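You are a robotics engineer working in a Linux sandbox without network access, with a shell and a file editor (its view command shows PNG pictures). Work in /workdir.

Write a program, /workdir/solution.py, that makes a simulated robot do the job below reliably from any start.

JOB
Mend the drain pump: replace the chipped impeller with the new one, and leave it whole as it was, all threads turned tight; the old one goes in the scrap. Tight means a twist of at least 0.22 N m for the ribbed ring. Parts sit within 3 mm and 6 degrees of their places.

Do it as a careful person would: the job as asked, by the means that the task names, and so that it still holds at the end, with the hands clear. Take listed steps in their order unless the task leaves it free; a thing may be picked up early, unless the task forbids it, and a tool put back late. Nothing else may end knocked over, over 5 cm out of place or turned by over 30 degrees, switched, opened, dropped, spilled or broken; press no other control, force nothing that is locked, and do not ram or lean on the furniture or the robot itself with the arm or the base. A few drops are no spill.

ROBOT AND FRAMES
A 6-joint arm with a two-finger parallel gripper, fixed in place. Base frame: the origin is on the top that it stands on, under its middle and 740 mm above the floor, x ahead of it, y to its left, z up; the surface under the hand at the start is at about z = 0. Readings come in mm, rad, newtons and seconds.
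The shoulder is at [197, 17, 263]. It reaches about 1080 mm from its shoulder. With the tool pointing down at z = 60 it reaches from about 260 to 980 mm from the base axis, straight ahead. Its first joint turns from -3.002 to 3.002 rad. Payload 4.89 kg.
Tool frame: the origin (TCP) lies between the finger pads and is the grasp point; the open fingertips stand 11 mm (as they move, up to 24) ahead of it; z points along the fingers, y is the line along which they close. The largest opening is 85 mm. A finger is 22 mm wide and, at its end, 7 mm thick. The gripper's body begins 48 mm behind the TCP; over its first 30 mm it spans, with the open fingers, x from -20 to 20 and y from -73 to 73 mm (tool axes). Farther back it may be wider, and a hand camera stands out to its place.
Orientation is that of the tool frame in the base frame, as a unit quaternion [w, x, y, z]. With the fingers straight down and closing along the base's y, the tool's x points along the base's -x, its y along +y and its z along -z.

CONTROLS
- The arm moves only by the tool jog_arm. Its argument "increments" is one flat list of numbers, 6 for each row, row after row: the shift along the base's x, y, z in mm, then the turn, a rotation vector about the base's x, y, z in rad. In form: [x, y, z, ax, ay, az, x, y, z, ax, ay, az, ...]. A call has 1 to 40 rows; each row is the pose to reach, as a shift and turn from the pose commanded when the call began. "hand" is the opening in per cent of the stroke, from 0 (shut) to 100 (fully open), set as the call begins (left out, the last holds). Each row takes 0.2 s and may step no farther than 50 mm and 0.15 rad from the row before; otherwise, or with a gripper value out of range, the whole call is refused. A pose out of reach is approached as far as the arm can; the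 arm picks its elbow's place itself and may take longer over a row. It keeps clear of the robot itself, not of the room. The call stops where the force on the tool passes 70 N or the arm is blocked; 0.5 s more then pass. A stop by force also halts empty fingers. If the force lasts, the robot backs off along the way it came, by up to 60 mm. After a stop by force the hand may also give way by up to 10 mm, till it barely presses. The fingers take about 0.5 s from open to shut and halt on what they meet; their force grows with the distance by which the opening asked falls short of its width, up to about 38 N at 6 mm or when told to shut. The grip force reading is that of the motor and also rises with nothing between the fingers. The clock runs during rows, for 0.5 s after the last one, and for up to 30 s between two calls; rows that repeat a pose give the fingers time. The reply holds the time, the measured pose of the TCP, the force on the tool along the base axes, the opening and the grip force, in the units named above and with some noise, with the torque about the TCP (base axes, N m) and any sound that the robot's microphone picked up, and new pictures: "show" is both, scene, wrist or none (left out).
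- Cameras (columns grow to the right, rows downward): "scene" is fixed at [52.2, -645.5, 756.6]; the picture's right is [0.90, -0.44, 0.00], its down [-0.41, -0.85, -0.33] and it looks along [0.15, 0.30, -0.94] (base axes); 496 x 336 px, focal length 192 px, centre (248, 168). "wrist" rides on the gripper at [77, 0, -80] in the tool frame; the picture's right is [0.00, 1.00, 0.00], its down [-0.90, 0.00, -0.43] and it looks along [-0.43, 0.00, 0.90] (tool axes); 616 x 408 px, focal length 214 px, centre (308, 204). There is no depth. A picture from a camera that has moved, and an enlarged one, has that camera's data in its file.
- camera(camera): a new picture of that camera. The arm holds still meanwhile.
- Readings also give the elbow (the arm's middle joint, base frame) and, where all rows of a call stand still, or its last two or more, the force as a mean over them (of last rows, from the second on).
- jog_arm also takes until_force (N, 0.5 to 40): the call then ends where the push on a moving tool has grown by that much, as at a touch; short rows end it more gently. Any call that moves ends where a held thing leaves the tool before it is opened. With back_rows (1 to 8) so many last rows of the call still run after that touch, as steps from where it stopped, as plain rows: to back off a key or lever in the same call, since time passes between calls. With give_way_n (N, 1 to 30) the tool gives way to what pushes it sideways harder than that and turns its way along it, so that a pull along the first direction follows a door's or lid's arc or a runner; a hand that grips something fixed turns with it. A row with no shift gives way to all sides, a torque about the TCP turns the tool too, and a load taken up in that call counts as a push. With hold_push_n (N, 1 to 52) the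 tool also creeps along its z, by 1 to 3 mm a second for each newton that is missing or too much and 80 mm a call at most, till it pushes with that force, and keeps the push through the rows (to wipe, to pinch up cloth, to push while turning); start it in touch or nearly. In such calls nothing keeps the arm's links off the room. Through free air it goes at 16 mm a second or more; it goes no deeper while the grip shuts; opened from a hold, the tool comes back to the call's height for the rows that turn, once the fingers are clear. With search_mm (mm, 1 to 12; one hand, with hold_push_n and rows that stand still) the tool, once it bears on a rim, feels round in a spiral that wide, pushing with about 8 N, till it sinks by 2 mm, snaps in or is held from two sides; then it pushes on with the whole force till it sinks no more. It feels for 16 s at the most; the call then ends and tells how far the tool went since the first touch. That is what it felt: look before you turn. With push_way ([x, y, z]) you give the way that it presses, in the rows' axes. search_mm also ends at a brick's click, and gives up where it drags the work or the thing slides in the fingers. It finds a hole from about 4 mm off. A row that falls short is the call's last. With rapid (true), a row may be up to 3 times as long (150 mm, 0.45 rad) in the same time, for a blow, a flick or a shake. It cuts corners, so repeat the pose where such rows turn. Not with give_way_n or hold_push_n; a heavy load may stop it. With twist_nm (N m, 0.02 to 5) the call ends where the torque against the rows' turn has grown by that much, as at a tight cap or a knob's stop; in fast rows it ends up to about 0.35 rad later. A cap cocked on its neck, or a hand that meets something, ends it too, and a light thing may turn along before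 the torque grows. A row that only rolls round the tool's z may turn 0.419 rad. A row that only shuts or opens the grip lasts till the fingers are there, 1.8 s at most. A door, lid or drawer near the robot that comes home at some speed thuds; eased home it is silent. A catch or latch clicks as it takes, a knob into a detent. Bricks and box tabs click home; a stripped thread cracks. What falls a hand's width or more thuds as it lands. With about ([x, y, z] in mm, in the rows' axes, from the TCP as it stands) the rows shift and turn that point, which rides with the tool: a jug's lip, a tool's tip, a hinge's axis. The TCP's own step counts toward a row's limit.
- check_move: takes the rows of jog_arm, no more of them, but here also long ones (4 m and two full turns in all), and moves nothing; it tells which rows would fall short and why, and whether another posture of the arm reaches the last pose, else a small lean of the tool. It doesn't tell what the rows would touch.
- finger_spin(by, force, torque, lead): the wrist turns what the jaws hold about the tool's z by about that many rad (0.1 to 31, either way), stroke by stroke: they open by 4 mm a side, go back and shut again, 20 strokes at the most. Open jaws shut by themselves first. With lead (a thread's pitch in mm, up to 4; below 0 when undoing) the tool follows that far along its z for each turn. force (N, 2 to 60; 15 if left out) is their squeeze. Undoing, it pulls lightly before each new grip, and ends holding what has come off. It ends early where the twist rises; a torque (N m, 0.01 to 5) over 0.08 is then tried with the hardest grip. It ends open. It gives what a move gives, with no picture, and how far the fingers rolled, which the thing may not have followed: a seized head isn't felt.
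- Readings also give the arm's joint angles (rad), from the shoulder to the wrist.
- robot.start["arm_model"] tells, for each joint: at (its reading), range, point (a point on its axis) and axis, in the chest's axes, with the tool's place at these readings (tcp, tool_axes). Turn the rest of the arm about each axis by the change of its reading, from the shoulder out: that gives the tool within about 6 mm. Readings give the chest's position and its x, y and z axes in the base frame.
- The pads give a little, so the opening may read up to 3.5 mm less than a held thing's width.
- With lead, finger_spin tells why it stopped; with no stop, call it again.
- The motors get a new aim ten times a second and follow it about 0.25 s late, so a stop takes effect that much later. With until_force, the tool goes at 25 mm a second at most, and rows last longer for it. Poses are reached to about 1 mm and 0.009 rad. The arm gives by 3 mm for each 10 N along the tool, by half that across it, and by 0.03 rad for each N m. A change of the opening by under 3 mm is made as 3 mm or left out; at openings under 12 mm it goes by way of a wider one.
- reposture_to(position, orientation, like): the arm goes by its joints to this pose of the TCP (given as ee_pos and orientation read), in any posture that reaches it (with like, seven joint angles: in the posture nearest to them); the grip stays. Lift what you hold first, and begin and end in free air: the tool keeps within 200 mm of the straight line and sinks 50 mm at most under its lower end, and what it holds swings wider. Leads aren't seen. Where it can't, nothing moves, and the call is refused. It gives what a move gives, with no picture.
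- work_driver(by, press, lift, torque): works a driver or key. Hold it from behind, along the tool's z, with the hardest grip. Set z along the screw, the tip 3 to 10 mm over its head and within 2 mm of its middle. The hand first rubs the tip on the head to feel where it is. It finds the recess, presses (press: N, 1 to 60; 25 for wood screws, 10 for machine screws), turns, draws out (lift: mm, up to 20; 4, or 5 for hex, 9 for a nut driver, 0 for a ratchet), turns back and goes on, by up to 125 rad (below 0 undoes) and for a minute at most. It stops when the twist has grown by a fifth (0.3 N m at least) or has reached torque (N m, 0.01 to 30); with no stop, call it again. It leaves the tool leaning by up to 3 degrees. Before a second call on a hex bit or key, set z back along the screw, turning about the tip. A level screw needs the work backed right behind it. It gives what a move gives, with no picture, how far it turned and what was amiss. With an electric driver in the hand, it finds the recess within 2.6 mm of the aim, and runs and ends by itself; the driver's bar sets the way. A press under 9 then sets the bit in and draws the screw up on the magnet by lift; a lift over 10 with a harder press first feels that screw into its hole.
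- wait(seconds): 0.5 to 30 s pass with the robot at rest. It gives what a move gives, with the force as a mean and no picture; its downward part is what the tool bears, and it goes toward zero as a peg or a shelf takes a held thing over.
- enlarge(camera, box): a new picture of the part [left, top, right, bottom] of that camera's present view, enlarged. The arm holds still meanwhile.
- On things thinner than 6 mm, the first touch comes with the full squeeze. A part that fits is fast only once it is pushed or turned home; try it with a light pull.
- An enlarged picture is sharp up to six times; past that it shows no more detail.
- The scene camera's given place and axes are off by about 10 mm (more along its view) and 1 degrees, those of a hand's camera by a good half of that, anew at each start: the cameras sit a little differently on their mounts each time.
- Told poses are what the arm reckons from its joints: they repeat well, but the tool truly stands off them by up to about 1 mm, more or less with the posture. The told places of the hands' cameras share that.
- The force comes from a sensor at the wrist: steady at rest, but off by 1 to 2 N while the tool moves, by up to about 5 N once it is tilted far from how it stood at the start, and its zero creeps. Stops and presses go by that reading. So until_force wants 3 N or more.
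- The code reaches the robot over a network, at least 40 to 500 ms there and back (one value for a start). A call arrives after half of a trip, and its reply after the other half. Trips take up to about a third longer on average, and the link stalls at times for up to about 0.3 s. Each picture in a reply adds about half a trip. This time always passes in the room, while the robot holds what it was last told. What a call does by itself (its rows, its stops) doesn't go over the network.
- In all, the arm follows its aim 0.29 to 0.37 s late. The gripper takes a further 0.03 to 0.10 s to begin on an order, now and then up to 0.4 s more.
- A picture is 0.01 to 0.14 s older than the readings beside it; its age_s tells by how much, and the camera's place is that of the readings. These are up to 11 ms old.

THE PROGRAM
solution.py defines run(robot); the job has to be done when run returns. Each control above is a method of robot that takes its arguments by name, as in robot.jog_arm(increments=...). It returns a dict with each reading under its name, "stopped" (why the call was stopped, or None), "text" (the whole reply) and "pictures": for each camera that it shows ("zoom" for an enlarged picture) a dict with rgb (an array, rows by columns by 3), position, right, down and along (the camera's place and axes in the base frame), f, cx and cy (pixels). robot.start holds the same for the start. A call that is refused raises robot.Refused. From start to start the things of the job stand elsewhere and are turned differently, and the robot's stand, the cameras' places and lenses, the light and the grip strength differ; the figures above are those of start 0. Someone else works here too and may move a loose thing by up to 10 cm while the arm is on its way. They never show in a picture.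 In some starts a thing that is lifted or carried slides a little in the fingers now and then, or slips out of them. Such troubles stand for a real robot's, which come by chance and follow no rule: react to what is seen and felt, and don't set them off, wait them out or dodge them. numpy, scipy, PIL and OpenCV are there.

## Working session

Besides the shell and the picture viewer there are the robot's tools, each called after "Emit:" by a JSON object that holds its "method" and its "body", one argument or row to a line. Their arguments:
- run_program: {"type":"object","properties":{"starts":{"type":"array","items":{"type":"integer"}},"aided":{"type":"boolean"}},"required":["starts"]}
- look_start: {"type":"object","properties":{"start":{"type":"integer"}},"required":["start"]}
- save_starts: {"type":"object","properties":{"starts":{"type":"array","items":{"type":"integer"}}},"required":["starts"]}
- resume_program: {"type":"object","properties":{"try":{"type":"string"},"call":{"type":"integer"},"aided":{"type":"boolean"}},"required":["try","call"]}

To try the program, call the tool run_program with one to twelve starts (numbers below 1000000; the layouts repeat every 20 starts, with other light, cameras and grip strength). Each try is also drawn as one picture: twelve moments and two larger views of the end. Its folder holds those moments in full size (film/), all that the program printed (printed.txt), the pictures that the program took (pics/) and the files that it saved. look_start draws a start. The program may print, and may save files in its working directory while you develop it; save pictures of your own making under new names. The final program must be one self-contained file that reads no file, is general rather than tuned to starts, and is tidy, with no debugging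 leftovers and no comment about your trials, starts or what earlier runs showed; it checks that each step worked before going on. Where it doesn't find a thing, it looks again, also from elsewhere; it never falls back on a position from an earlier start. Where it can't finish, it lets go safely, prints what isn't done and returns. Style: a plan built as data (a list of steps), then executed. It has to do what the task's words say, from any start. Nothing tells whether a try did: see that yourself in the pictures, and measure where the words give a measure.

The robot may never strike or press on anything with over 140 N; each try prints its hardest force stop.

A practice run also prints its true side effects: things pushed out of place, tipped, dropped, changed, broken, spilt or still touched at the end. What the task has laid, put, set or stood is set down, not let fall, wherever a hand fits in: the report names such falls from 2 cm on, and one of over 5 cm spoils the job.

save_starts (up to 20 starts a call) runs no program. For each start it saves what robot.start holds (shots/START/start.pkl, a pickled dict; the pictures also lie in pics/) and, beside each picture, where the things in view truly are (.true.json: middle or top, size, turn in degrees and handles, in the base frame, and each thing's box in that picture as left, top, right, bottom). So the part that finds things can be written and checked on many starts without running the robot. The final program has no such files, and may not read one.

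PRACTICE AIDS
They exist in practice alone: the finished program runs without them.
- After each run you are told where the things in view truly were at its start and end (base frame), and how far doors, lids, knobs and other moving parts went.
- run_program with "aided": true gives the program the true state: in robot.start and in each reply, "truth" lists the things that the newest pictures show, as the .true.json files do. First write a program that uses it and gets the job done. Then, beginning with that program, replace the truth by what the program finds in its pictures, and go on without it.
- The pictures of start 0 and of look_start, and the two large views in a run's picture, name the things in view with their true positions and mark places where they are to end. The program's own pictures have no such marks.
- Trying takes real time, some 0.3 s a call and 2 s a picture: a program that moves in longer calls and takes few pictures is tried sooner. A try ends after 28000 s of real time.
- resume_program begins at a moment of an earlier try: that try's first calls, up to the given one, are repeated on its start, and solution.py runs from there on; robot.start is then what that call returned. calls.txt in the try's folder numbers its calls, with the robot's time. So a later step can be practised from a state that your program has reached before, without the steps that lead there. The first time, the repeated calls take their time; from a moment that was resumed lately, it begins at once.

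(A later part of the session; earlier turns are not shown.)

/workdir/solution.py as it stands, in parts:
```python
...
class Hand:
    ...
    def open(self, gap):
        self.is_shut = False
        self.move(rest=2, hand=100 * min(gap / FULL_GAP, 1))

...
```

Emit:
{"method": "run_program", "body": {
  "starts": [3010,3011,3012,3013,3014,3015,3016,3017,3018,3019]
}}

```text
start 3010: the program ran to its end; ended at 588 s after 272 calls; force stops 0; side effects: none; picture: runs/052_start3010/film.png
truly, at the start (base frame, mm): new impeller middle [157.0, -589.0, 12.0], turned -3.0 degrees; pump housing middle [305.0, -450.0, 111.0], turned -90.0 degrees; ribbed ring middle [305.0, -450.0, 76.0], turned -90.0 degrees; scrap top [236.0, -790.0, 4.0], turned -83.0 degrees; drain pump leaflet middle [564.0, -441.0, 133.0], turned -80.0 degrees
truly, at the end (base frame, mm): pump housing middle [305.0, -451.0, 111.0], turned -91.0 degrees; ribbed ring middle [305.0, -450.0, 76.0], turned 153.0 degrees; chipped impeller middle [236.0, -789.0, 16.0], turned -165.0 degrees; scrap top [236.0, -790.0, 4.0], turned -83.0 degrees; drain pump leaflet middle [564.0, -441.0, 133.0], turned -80.0 degrees
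The pump is mended.

start 3011: the program ran to its end; ended at 551 s after 261 calls; force stops 0; side effects: none; picture: runs/052_start3011/film.png
truly, at the start (base frame, mm): new impeller middle [426.0, -552.0, 12.0], turned 150.0 degrees; pump housing middle [305.0, -500.0, 111.0], turned -90.0 degrees; ribbed ring middle [305.0, -500.0, 76.0], turned -90.0 degrees; scrap top [362.0, -854.0, 4.0], turned -68.0 degrees
truly, at the end (base frame, mm): pump housing middle [305.0, -500.0, 111.0], turned -90.0 degrees; ribbed ring middle [305.0, -500.0, 76.0], turned -152.0 degrees; chipped impeller middle [363.0, -856.0, 16.0], turned -164.0 degrees; scrap top [362.0, -854.0, 4.0], turned -68.0 degrees; drain pump leaflet middle [594.0, -531.0, 133.0], turned -85.0 degrees
The pump is mended.

start 3012: the program ran to its end; ended at 586 s after 265 calls; force stops 0; side effects: none; picture: runs/052_start3012/film.png
truly, at the start (base frame, mm): new impeller middle [205.0, -536.0, 12.0], turned -145.0 degrees; pump housing middle [305.0, -550.0, 111.0], turned -90.0 degrees; ribbed ring middle [305.0, -550.0, 76.0], turned -90.0 degrees; scrap top [261.0, -769.0, 4.0], turned -26.0 degrees; scrap tray middle [261.0, -769.0, 13.0], turned -26.0 degrees
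truly, at the end (base frame, mm): pump housing middle [305.0, -550.0, 111.0], turned -90.0 degrees; ribbed ring middle [305.0, -550.0, 76.0], turned -154.0 degrees; chipped impeller middle [260.0, -769.0, 16.0], turned -119.0 degrees; scrap top [261.0, -769.0, 4.0], turned -26.0 degrees; scrap tray middle [261.0, -769.0, 13.0], turned -26.0 degrees; drain pump leaflet middle [660.0, -578.0, 133.0], turned -89.0 degrees
The pump is mended.

start 3013: the program ran to its end; ended at 664 s after 358 calls; force stops 0; side effects: none; picture: runs/052_start3013/film.png
truly, at the start (base frame, mm): pump housing middle [305.0, -500.0, 111.0], turned -90.0 degrees; ribbed ring middle [305.0, -500.0, 76.0], turned -90.0 degrees; scrap top [204.0, -740.0, 4.0], turned -130.0 degrees
truly, at the end (base frame, mm): pump housing middle [305.0, -500.0, 111.0], turned -91.0 degrees; ribbed ring middle [305.0, -500.0, 76.0], turned -152.0 degrees; chipped impeller middle [205.0, -739.0, 16.0], turned -57.0 degrees; scrap top [204.0, -740.0, 4.0], turned -130.0 degrees; drain pump leaflet middle [643.0, -562.0, 133.0], turned -93.0 degrees; scrap tray middle [204.0, -740.0, 13.0], turned -130.0 degrees
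Setback: stopped in row 2: the held thing left the tool; the commanded pose is now the measured one
Setback: stopped in row 11: the held thing left the tool; the commanded pose is now the measured one
Setback: stopped in row 14: the held thing left the tool; the commanded pose is now the measured one
The pump is mended.

start 3014: the program ran to its end; ended at 532 s after 268 calls; force stops 0; side effects: none; picture: runs/052_start3014/film.png
truly, at the start (base frame, mm): new impeller middle [287.0, -562.0, 12.0], turned -59.0 degrees; pump housing middle [255.0, -450.0, 111.0], turned -90.0 degrees; ribbed ring middle [255.0, -450.0, 76.0], turned -90.0 degrees; scrap top [196.0, -718.0, 4.0], turned -51.0 degrees
truly, at the end (base frame, mm): pump housing middle [255.0, -450.0, 111.0], turned -90.0 degrees; ribbed ring middle [255.0, -450.0, 76.0], turned -150.0 degrees; chipped impeller middle [196.0, -717.0, 16.0], turned -149.0 degrees; scrap top [196.0, -718.0, 4.0], turned -51.0 degrees; drain pump leaflet middle [487.0, -543.0, 133.0], turned -105.0 degrees; scrap tray middle [196.0, -718.0, 13.0], turned -51.0 degrees
The pump is mended.

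start 3015: the program ran to its end; ended at 619 s after 289 calls; force stops 0; side effects: none; picture: runs/052_start3015/film.png
truly, at the start (base frame, mm): new impeller middle [143.0, -657.0, 12.0], turned 141.0 degrees; pump housing middle [255.0, -600.0, 111.0], turned -90.0 degrees; ribbed ring middle [255.0, -600.0, 76.0], turned -90.0 degrees; scrap top [104.0, -826.0, 4.0], turned -146.0 degrees; drain pump leaflet middle [475.0, -578.0, 133.0], turned -106.0 degrees
truly, at the end (base frame, mm): pump housing middle [255.0, -600.0, 111.0], turned -91.0 degrees; ribbed ring middle [255.0, -600.0, 76.0], turned -151.0 degrees; chipped impeller middle [104.0, -827.0, 16.0], turned -47.0 degrees; scrap top [104.0, -826.0, 4.0], turned -146.0 degrees; drain pump leaflet middle [475.0, -578.0, 133.0], turned -106.0 degrees; scrap tray middle [104.0, -826.0, 13.0], turned -146.0 degrees
Setback: the new impeller has been moved
The pump is mended.

start 3016: the program ran to its end; ended at 539 s after 283 calls; force stops 0; side effects: none; picture: runs/052_start3016/film.png
truly, at the start (base frame, mm): new impeller middle [103.0, -763.0, 12.0], turned -179.0 degrees; pump housing middle [205.0, -600.0, 111.0], turned -90.0 degrees; ribbed ring middle [205.0, -600.0, 76.0], turned -90.0 degrees; scrap top [246.0, -842.0, 4.0], turned -114.0 degrees; drain pump leaflet middle [493.0, -706.0, 133.0], turned -98.0 degrees
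truly, at the end (base frame, mm): pump housing middle [206.0, -600.0, 111.0], turned -90.0 degrees; ribbed ring middle [205.0, -600.0, 76.0], turned -154.0 degrees; chipped impeller middle [246.0, -843.0, 16.0], turned -30.0 degrees; scrap top [246.0, -842.0, 4.0], turned -114.0 degrees; drain pump leaflet middle [493.0, -706.0, 133.0], turned -98.0 degrees; scrap tray middle [246.0, -842.0, 13.0], turned -114.0 degrees
The pump is mended.

start 3017: the program ran to its end; ended at 547 s after 278 calls; force stops 0; side effects: none; picture: runs/052_start3017/film.png
truly, at the start (base frame, mm): new impeller middle [109.0, -587.0, 12.0], turned 133.0 degrees; pump housing middle [255.0, -500.0, 111.0], turned -90.0 degrees; ribbed ring middle [255.0, -500.0, 76.0], turned -90.0 degrees; scrap top [306.0, -844.0, 4.0], turned -99.0 degrees; drain pump leaflet middle [487.0, -482.0, 133.0], turned -73.0 degrees
truly, at the end (base frame, mm): pump housing middle [255.0, -500.0, 111.0], turned -90.0 degrees; ribbed ring middle [255.0, -500.0, 76.0], turned -151.0 degrees; chipped impeller middle [307.0, -843.0, 16.0], turned -119.0 degrees; scrap top [306.0, -844.0, 4.0], turned -99.0 degrees; drain pump leaflet middle [487.0, -482.0, 133.0], turned -73.0 degrees
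The pump is mended.

start 3018: the program ran to its end; ended at 516 s after 274 calls; force stops 0; side effects: none; picture: runs/052_start3018/film.png
truly, at the start (base frame, mm): new impeller middle [128.0, -577.0, 12.0], turned -105.0 degrees; pump housing middle [255.0, -500.0, 111.0], turned -90.0 degrees; ribbed ring middle [255.0, -500.0, 76.0], turned -90.0 degrees; scrap top [246.0, -741.0, 4.0], turned 125.0 degrees
truly, at the end (base frame, mm): pump housing middle [255.0, -500.0, 111.0], turned -90.0 degrees; ribbed ring middle [255.0, -500.0, 76.0], turned -152.0 degrees; chipped impeller middle [245.0, -743.0, 16.0], turned -150.0 degrees; scrap top [246.0, -741.0, 4.0], turned 125.0 degrees; drain pump leaflet middle [522.0, -412.0, 133.0], turned -85.0 degrees; scrap tray middle [246.0, -741.0, 13.0], turned 125.0 degrees
The pump is mended.

start 3019: the program ran to its end; ended at 526 s after 314 calls; force stops 0; side effects: none; picture: runs/052_start3019/film.png
truly, at the start (base frame, mm): new impeller middle [292.0, -641.0, 12.0], turned 18.0 degrees; pump housing middle [205.0, -500.0, 111.0], turned -90.0 degrees; ribbed ring middle [205.0, -500.0, 76.0], turned -90.0 degrees; scrap top [150.0, -706.0, 4.0], turned 84.0 degrees; drain pump leaflet middle [515.0, -612.0, 133.0], turned -105.0 degrees
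truly, at the end (base frame, mm): pump housing middle [205.0, -500.0, 111.0], turned -90.0 degrees; ribbed ring middle [205.0, -500.0, 76.0], turned -154.0 degrees; chipped impeller middle [151.0, -707.0, 16.0], turned -179.0 degrees; scrap top [150.0, -706.0, 4.0], turned 84.0 degrees; scrap tray middle [150.0, -706.0, 13.0], turned 84.0 degrees; drain pump leaflet middle [515.0, -612.0, 133.0], turned -105.0 degrees
The pump is mended.
```

View /workdir/runs/052_start3013/film.png

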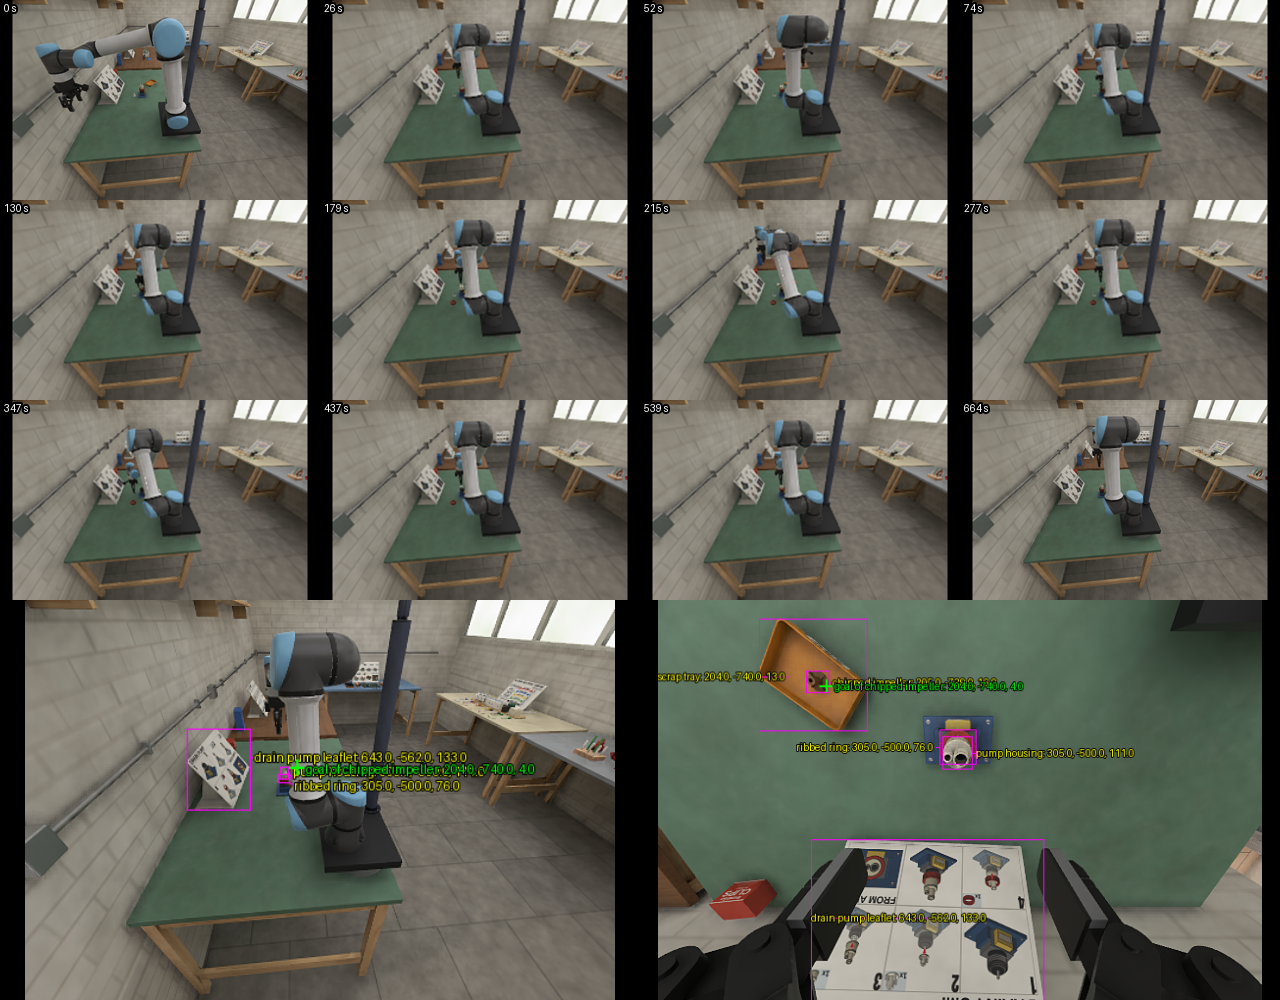

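```bash
cd /workdir && cp solution.py bak/solution_final.py && python3 - <<'E'
import glob
from PIL import Image, ImageDraw
ims=[]
for s in range(3010,3020):
    f=sorted(glob.glob(f'runs/052_start{s}/pics/*_zoom.png'))[-1]
    im=Image.open(f).convert('RGB').resize((308,204)); ImageDraw.Draw(im).text((3,3),str(s),fill=(255,255,0)); ims.append(im)
m=Image.new('RGB',(308*5,408))
for k,i in enumerate(ims): m.paste(i,(k%5*308,k//5*204))
m.save('/tmp/ends.png')
E
tail -1 runs/052_start3010/calls.txt; grep finger_spin runs/052_start3010/calls.txt runs/052_start3011/calls.txt | cut -c6-
```

```text
272 588.2 s jog_arm
052_start3010/calls.txt:74 132.8 s finger_spin
052_start3010/calls.txt:76 156.4 s finger_spin
052_start3010/calls.txt:78 178.1 s finger_spin
052_start3010/calls.txt:247 467.7 s finger_spin
052_start3010/calls.txt:249 493.5 s finger_spin
052_start3010/calls.txt:251 518.5 s finger_spin
052_start3010/calls.txt:253 536.6 s finger_spin
052_start3010/calls.txt:255 560.9 s finger_spin
052_start3011/calls.txt:69 119.8 s finger_spin
052_start3011/calls.txt:71 142.6 s finger_spin
052_start3011/calls.txt:73 163.8 s finger_spin
052_start3011/calls.txt:236 437.1 s finger_spin
052_start3011/calls.txt:238 461.9 s finger_spin
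052_start3011/calls.txt:240 486.5 s finger_spin
052_start3011/calls.txt:242 503.9 s finger_spin
052_start3011/calls.txt:244 526.3 s finger_spin
```

Emit:
{"method": "run_program", "body": {
  "starts": [3000,3001,3002,3003,3004,3005,3006,3007,3008,3009]
}}

```text
start 3000: the program ran to its end; ended at 596 s after 262 calls; force stops 0; side effects: none; picture: runs/053_start3000/film.png
truly, at the start (base frame, mm): new impeller middle [295.0, -825.0, 12.0], turned -141.0 degrees; pump housing middle [255.0, -600.0, 111.0], turned -90.0 degrees; ribbed ring middle [255.0, -600.0, 76.0], turned -90.0 degrees; scrap top [161.0, -838.0, 4.0], turned -97.0 degrees
truly, at the end (base frame, mm): pump housing middle [255.0, -600.0, 111.0], turned -90.0 degrees; ribbed ring middle [255.0, -600.0, 76.0], turned -154.0 degrees; chipped impeller middle [162.0, -838.0, 16.0], turned -164.0 degrees; scrap top [161.0, -838.0, 4.0], turned -97.0 degrees; drain pump leaflet middle [516.0, -635.0, 133.0], turned -78.0 degrees; scrap tray middle [161.0, -838.0, 13.0], turned -97.0 degrees
The pump is mended.

start 3001: the program ran to its end; ended at 537 s after 284 calls; force stops 0; side effects: none; picture: runs/053_start3001/film.png
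truly, at the start (base frame, mm): new impeller middle [198.0, -656.0, 12.0], turned 72.0 degrees; pump housing middle [305.0, -550.0, 111.0], turned -90.0 degrees; ribbed ring middle [305.0, -550.0, 76.0], turned -90.0 degrees; scrap top [353.0, -783.0, 4.0], turned -91.0 degrees
truly, at the end (base frame, mm): pump housing middle [305.0, -550.0, 111.0], turned -90.0 degrees; ribbed ring middle [305.0, -550.0, 76.0], turned -155.0 degrees; chipped impeller middle [354.0, -783.0, 16.0], turned -180.0 degrees; scrap top [353.0, -783.0, 4.0], turned -91.0 degrees; drain pump leaflet middle [580.0, -674.0, 133.0], turned -103.0 degrees; scrap tray middle [353.0, -783.0, 13.0], turned -91.0 degrees
Setback: the ring has been moved
The pump is mended.

start 3002: the program ran to its end; ended at 558 s after 303 calls; force stops 0; side effects: none; picture: runs/053_start3002/film.png
truly, at the start (base frame, mm): new impeller middle [96.0, -674.0, 12.0], turned -58.0 degrees; pump housing middle [205.0, -550.0, 111.0], turned -90.0 degrees; ribbed ring middle [205.0, -550.0, 76.0], turned -90.0 degrees; scrap top [209.0, -831.0, 4.0], turned -121.0 degrees
truly, at the end (base frame, mm): pump housing middle [205.0, -550.0, 111.0], turned -90.0 degrees; ribbed ring middle [205.0, -550.0, 76.0], turned -154.0 degrees; chipped impeller middle [209.0, -831.0, 16.0], turned -48.0 degrees; scrap top [209.0, -831.0, 4.0], turned -121.0 degrees; drain pump leaflet middle [503.0, -517.0, 133.0], turned -75.0 degrees; scrap tray middle [209.0, -831.0, 13.0], turned -121.0 degrees
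Setback: the new impeller has been moved
The pump is mended.

start 3003: the program ran to its end; ended at 505 s after 252 calls; force stops 0; side effects: none; picture: runs/053_start3003/film.png
truly, at the start (base frame, mm): new impeller middle [149.0, -558.0, 12.0], turned 122.0 degrees; pump housing middle [255.0, -500.0, 111.0], turned -90.0 degrees; ribbed ring middle [255.0, -500.0, 76.0], turned -90.0 degrees; scrap top [119.0, -666.0, 4.0], turned -165.0 degrees; scrap tray middle [119.0, -666.0, 13.0], turned -165.0 degrees
truly, at the end (base frame, mm): pump housing middle [255.0, -500.0, 111.0], turned -90.0 degrees; ribbed ring middle [255.0, -500.0, 76.0], turned -156.0 degrees; chipped impeller middle [119.0, -666.0, 16.0], turned -59.0 degrees; scrap top [119.0, -666.0, 4.0], turned -165.0 degrees; drain pump leaflet middle [534.0, -632.0, 133.0], turned -69.0 degrees; scrap tray middle [119.0, -666.0, 13.0], turned -165.0 degrees
The pump is mended.

start 3004: the program ran to its end; ended at 595 s after 426 calls; force stops 0; side effects: none; picture: runs/053_start3004/film.png
truly, at the start (base frame, mm): new impeller middle [215.0, -543.0, 12.0], turned 112.0 degrees; pump housing middle [305.0, -450.0, 111.0], turned -90.0 degrees; ribbed ring middle [305.0, -450.0, 76.0], turned -90.0 degrees; scrap top [355.0, -724.0, 4.0], turned 14.0 degrees
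truly, at the end (base frame, mm): new impeller middle [155.0, -485.0, 12.0], turned 89.0 degrees; pump housing middle [95.0, -605.0, 33.0], turned -90.0 degrees; ribbed ring middle [303.0, -305.0, 10.0], turned -149.0 degrees; chipped impeller middle [355.0, -730.0, 16.0], turned -91.0 degrees; scrap top [355.0, -724.0, 4.0], turned 14.0 degrees
Setback: the new impeller sits askew in the fingers
Setback: the new impeller sits askew in the fingers
Setback: the new impeller sits askew in the fingers
Setback: the new impeller sits askew in the fingers
Setback: the new impeller sits askew in the fingers
Setback: the new impeller sits askew in the fingers
Setback: stopped in row 5: the held thing left the tool; the commanded pose is now the measured one
Setback: the new impeller sits askew in the fingers
Could not push the new impeller on: 8 attempts failed
Not done: push the new impeller on; put the housing back; put the ring back; turn the ring tight; take the hand away

start 3005: the program ran to its end; ended at 612 s after 254 calls; force stops 0; side effects: none; picture: runs/053_start3005/film.png
truly, at the start (base frame, mm): new impeller middle [310.0, -581.0, 12.0], turned -139.0 degrees; pump housing middle [255.0, -400.0, 111.0], turned -90.0 degrees; ribbed ring middle [255.0, -400.0, 76.0], turned -90.0 degrees; scrap top [247.0, -761.0, 4.0], turned -97.0 degrees; drain pump leaflet middle [515.0, -481.0, 133.0], turned -71.0 degrees
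truly, at the end (base frame, mm): pump housing middle [255.0, -400.0, 111.0], turned -90.0 degrees; ribbed ring middle [255.0, -400.0, 76.0], turned -151.0 degrees; chipped impeller middle [249.0, -760.0, 16.0], turned -179.0 degrees; scrap top [247.0, -761.0, 4.0], turned -97.0 degrees; drain pump leaflet middle [515.0, -481.0, 133.0], turned -71.0 degrees
The pump is mended.

start 3006: the program ran to its end; ended at 640 s after 274 calls; force stops 0; side effects: none; picture: runs/053_start3006/film.png
truly, at the start (base frame, mm): new impeller middle [365.0, -739.0, 12.0], turned 166.0 degrees; pump housing middle [305.0, -600.0, 111.0], turned -90.0 degrees; ribbed ring middle [305.0, -600.0, 76.0], turned -90.0 degrees; scrap top [284.0, -884.0, 4.0], turned -90.0 degrees; drain pump leaflet middle [576.0, -493.0, 133.0], turned -79.0 degrees; scrap tray middle [284.0, -884.0, 13.0], turned -90.0 degrees
truly, at the end (base frame, mm): pump housing middle [305.0, -600.0, 111.0], turned -90.0 degrees; ribbed ring middle [305.0, -600.0, 76.0], turned -149.0 degrees; chipped impeller middle [284.0, -885.0, 16.0], turned -180.0 degrees; scrap top [284.0, -884.0, 4.0], turned -90.0 degrees; drain pump leaflet middle [576.0, -493.0, 133.0], turned -79.0 degrees; scrap tray middle [284.0, -884.0, 13.0], turned -90.0 degrees
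The pump is mended.

start 3007: the program ran to its end; ended at 568 s after 265 calls; force stops 0; side effects: none; picture: runs/053_start3007/film.png
truly, at the start (base frame, mm): new impeller middle [320.0, -348.0, 12.0], turned 179.0 degrees; pump housing middle [255.0, -450.0, 111.0], turned -90.0 degrees; ribbed ring middle [255.0, -450.0, 76.0], turned -90.0 degrees; scrap top [214.0, -785.0, 4.0], turned -90.0 degrees; drain pump leaflet middle [502.0, -441.0, 133.0], turned -95.0 degrees
truly, at the end (base frame, mm): pump housing middle [255.0, -450.0, 111.0], turned -88.0 degrees; ribbed ring middle [255.0, -450.0, 76.0], turned -153.0 degrees; chipped impeller middle [216.0, -784.0, 16.0], turned -172.0 degrees; scrap top [214.0, -785.0, 4.0], turned -90.0 degrees; drain pump leaflet middle [502.0, -441.0, 133.0], turned -95.0 degrees
Setback: the chipped impeller does not show in the tray
The pump is mended.

start 3008: the program ran to its end; ended at 518 s after 255 calls; force stops 0; side effects: none; picture: runs/053_start3008/film.png
truly, at the start (base frame, mm): new impeller middle [238.0, -632.0, 12.0], turned -29.0 degrees; pump housing middle [305.0, -500.0, 111.0], turned -90.0 degrees; ribbed ring middle [305.0, -500.0, 76.0], turned -90.0 degrees; scrap top [311.0, -762.0, 4.0], turned -98.0 degrees; scrap tray middle [311.0, -762.0, 13.0], turned -98.0 degrees
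truly, at the end (base frame, mm): pump housing middle [305.0, -500.0, 111.0], turned -90.0 degrees; ribbed ring middle [305.0, -500.0, 76.0], turned -153.0 degrees; chipped impeller middle [312.0, -762.0, 16.0], turned -179.0 degrees; scrap top [311.0, -762.0, 4.0], turned -98.0 degrees; drain pump leaflet middle [575.0, -602.0, 133.0], turned -110.0 degrees; scrap tray middle [311.0, -762.0, 13.0], turned -98.0 degrees
The pump is mended.

start 3009: the program ran to its end; ended at 622 s after 275 calls; force stops 0; side effects: none; picture: runs/053_start3009/film.png
truly, at the start (base frame, mm): new impeller middle [278.0, -713.0, 12.0], turned -153.0 degrees; pump housing middle [255.0, -550.0, 111.0], turned -90.0 degrees; ribbed ring middle [255.0, -550.0, 76.0], turned -90.0 degrees; scrap top [263.0, -884.0, 4.0], turned -94.0 degrees
truly, at the end (base frame, mm): pump housing middle [254.0, -550.0, 111.0], turned -91.0 degrees; ribbed ring middle [255.0, -550.0, 76.0], turned 86.0 degrees; chipped impeller middle [263.0, -883.0, 16.0], turned -104.0 degrees; scrap top [263.0, -884.0, 4.0], turned -94.0 degrees; drain pump leaflet middle [538.0, -668.0, 133.0], turned -104.0 degrees
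The pump is mended.
```

```bash
cd /workdir && md5sum solution.py bak/solution_final.py && ls runs/053_start3004 && cat runs/053_start3004/printed.txt && ls runs/053_start3004/pics | head -100
```

```text
3437b246cd66513dc6811e94df281a0f  solution.py
3437b246cd66513dc6811e94df281a0f  bak/solution_final.py
calls.txt
film
film.png
pics
printed.txt
solution.py
Setback: the new impeller sits askew in the fingers
Setback: the new impeller sits askew in the fingers
Setback: the new impeller sits askew in the fingers
Setback: the new impeller sits askew in the fingers
Setback: the new impeller sits askew in the fingers
Setback: the new impeller sits askew in the fingers
Setback: stopped in row 5: the held thing left the tool; the commanded pose is now the measured one
Setback: the new impeller sits askew in the fingers
Could not push the new impeller on: 8 attempts failed
Not done: push the new impeller on; put the housing back; put the ring back; turn the ring tight; take the hand away
000_scene.json
000_scene.png
000_wrist.json
000_wrist.png
003_wrist.json
003_wrist.png
005_wrist.json
005_wrist.png
006_zoom.json
006_zoom.png
009_zoom.json
009_zoom.png
013_zoom.json
013_zoom.png
015_zoom.json
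015_zoom.png
019_zoom.json
019_zoom.png
021_zoom.json
021_zoom.png
023_zoom.json
023_zoom.png
025_zoom.json
025_zoom.png
030_wrist.json
030_wrist.png
032_wrist.json
032_wrist.png
033_zoom.json
033_zoom.png
036_zoom.json
036_zoom.png
040_zoom.json
040_zoom.png
042_zoom.json
042_zoom.png
046_zoom.json
046_zoom.png
048_zoom.json
048_zoom.png
050_zoom.json
050_zoom.png
053_zoom.json
053_zoom.png
057_wrist.json
057_wrist.png
060_wrist.json
060_wrist.png
061_zoom.json
061_zoom.png
063_zoom.json
063_zoom.png
067_zoom.json
067_zoom.png
069_zoom.json
069_zoom.png
073_zoom.json
073_zoom.png
075_zoom.json
075_zoom.png
078_zoom.json
078_zoom.png
080_zoom.json
080_zoom.png
085_wrist.json
085_wrist.png
089_wrist.json
089_wrist.png
092_wrist.json
092_wrist.png
094_wrist.json
094_wrist.png
096_wrist.json
096_wrist.png
099_wrist.json
099_wrist.png
101_wrist.json
101_wrist.png
103_wrist.json
103_wrist.png
106_wrist.json
106_wrist.png
107_zoom.json
107_zoom.png
109_wrist.json
109_wrist.png
111_wrist.json
111_wrist.png
116_zoom.json
116_zoom.png
120_zoom.json
120_zoom.png
125_zoom.json
125_zoom.png
161_zoom.json
161_zoom.png
166_zoom.json
166_zoom.png
197_zoom.json
197_zoom.png
```

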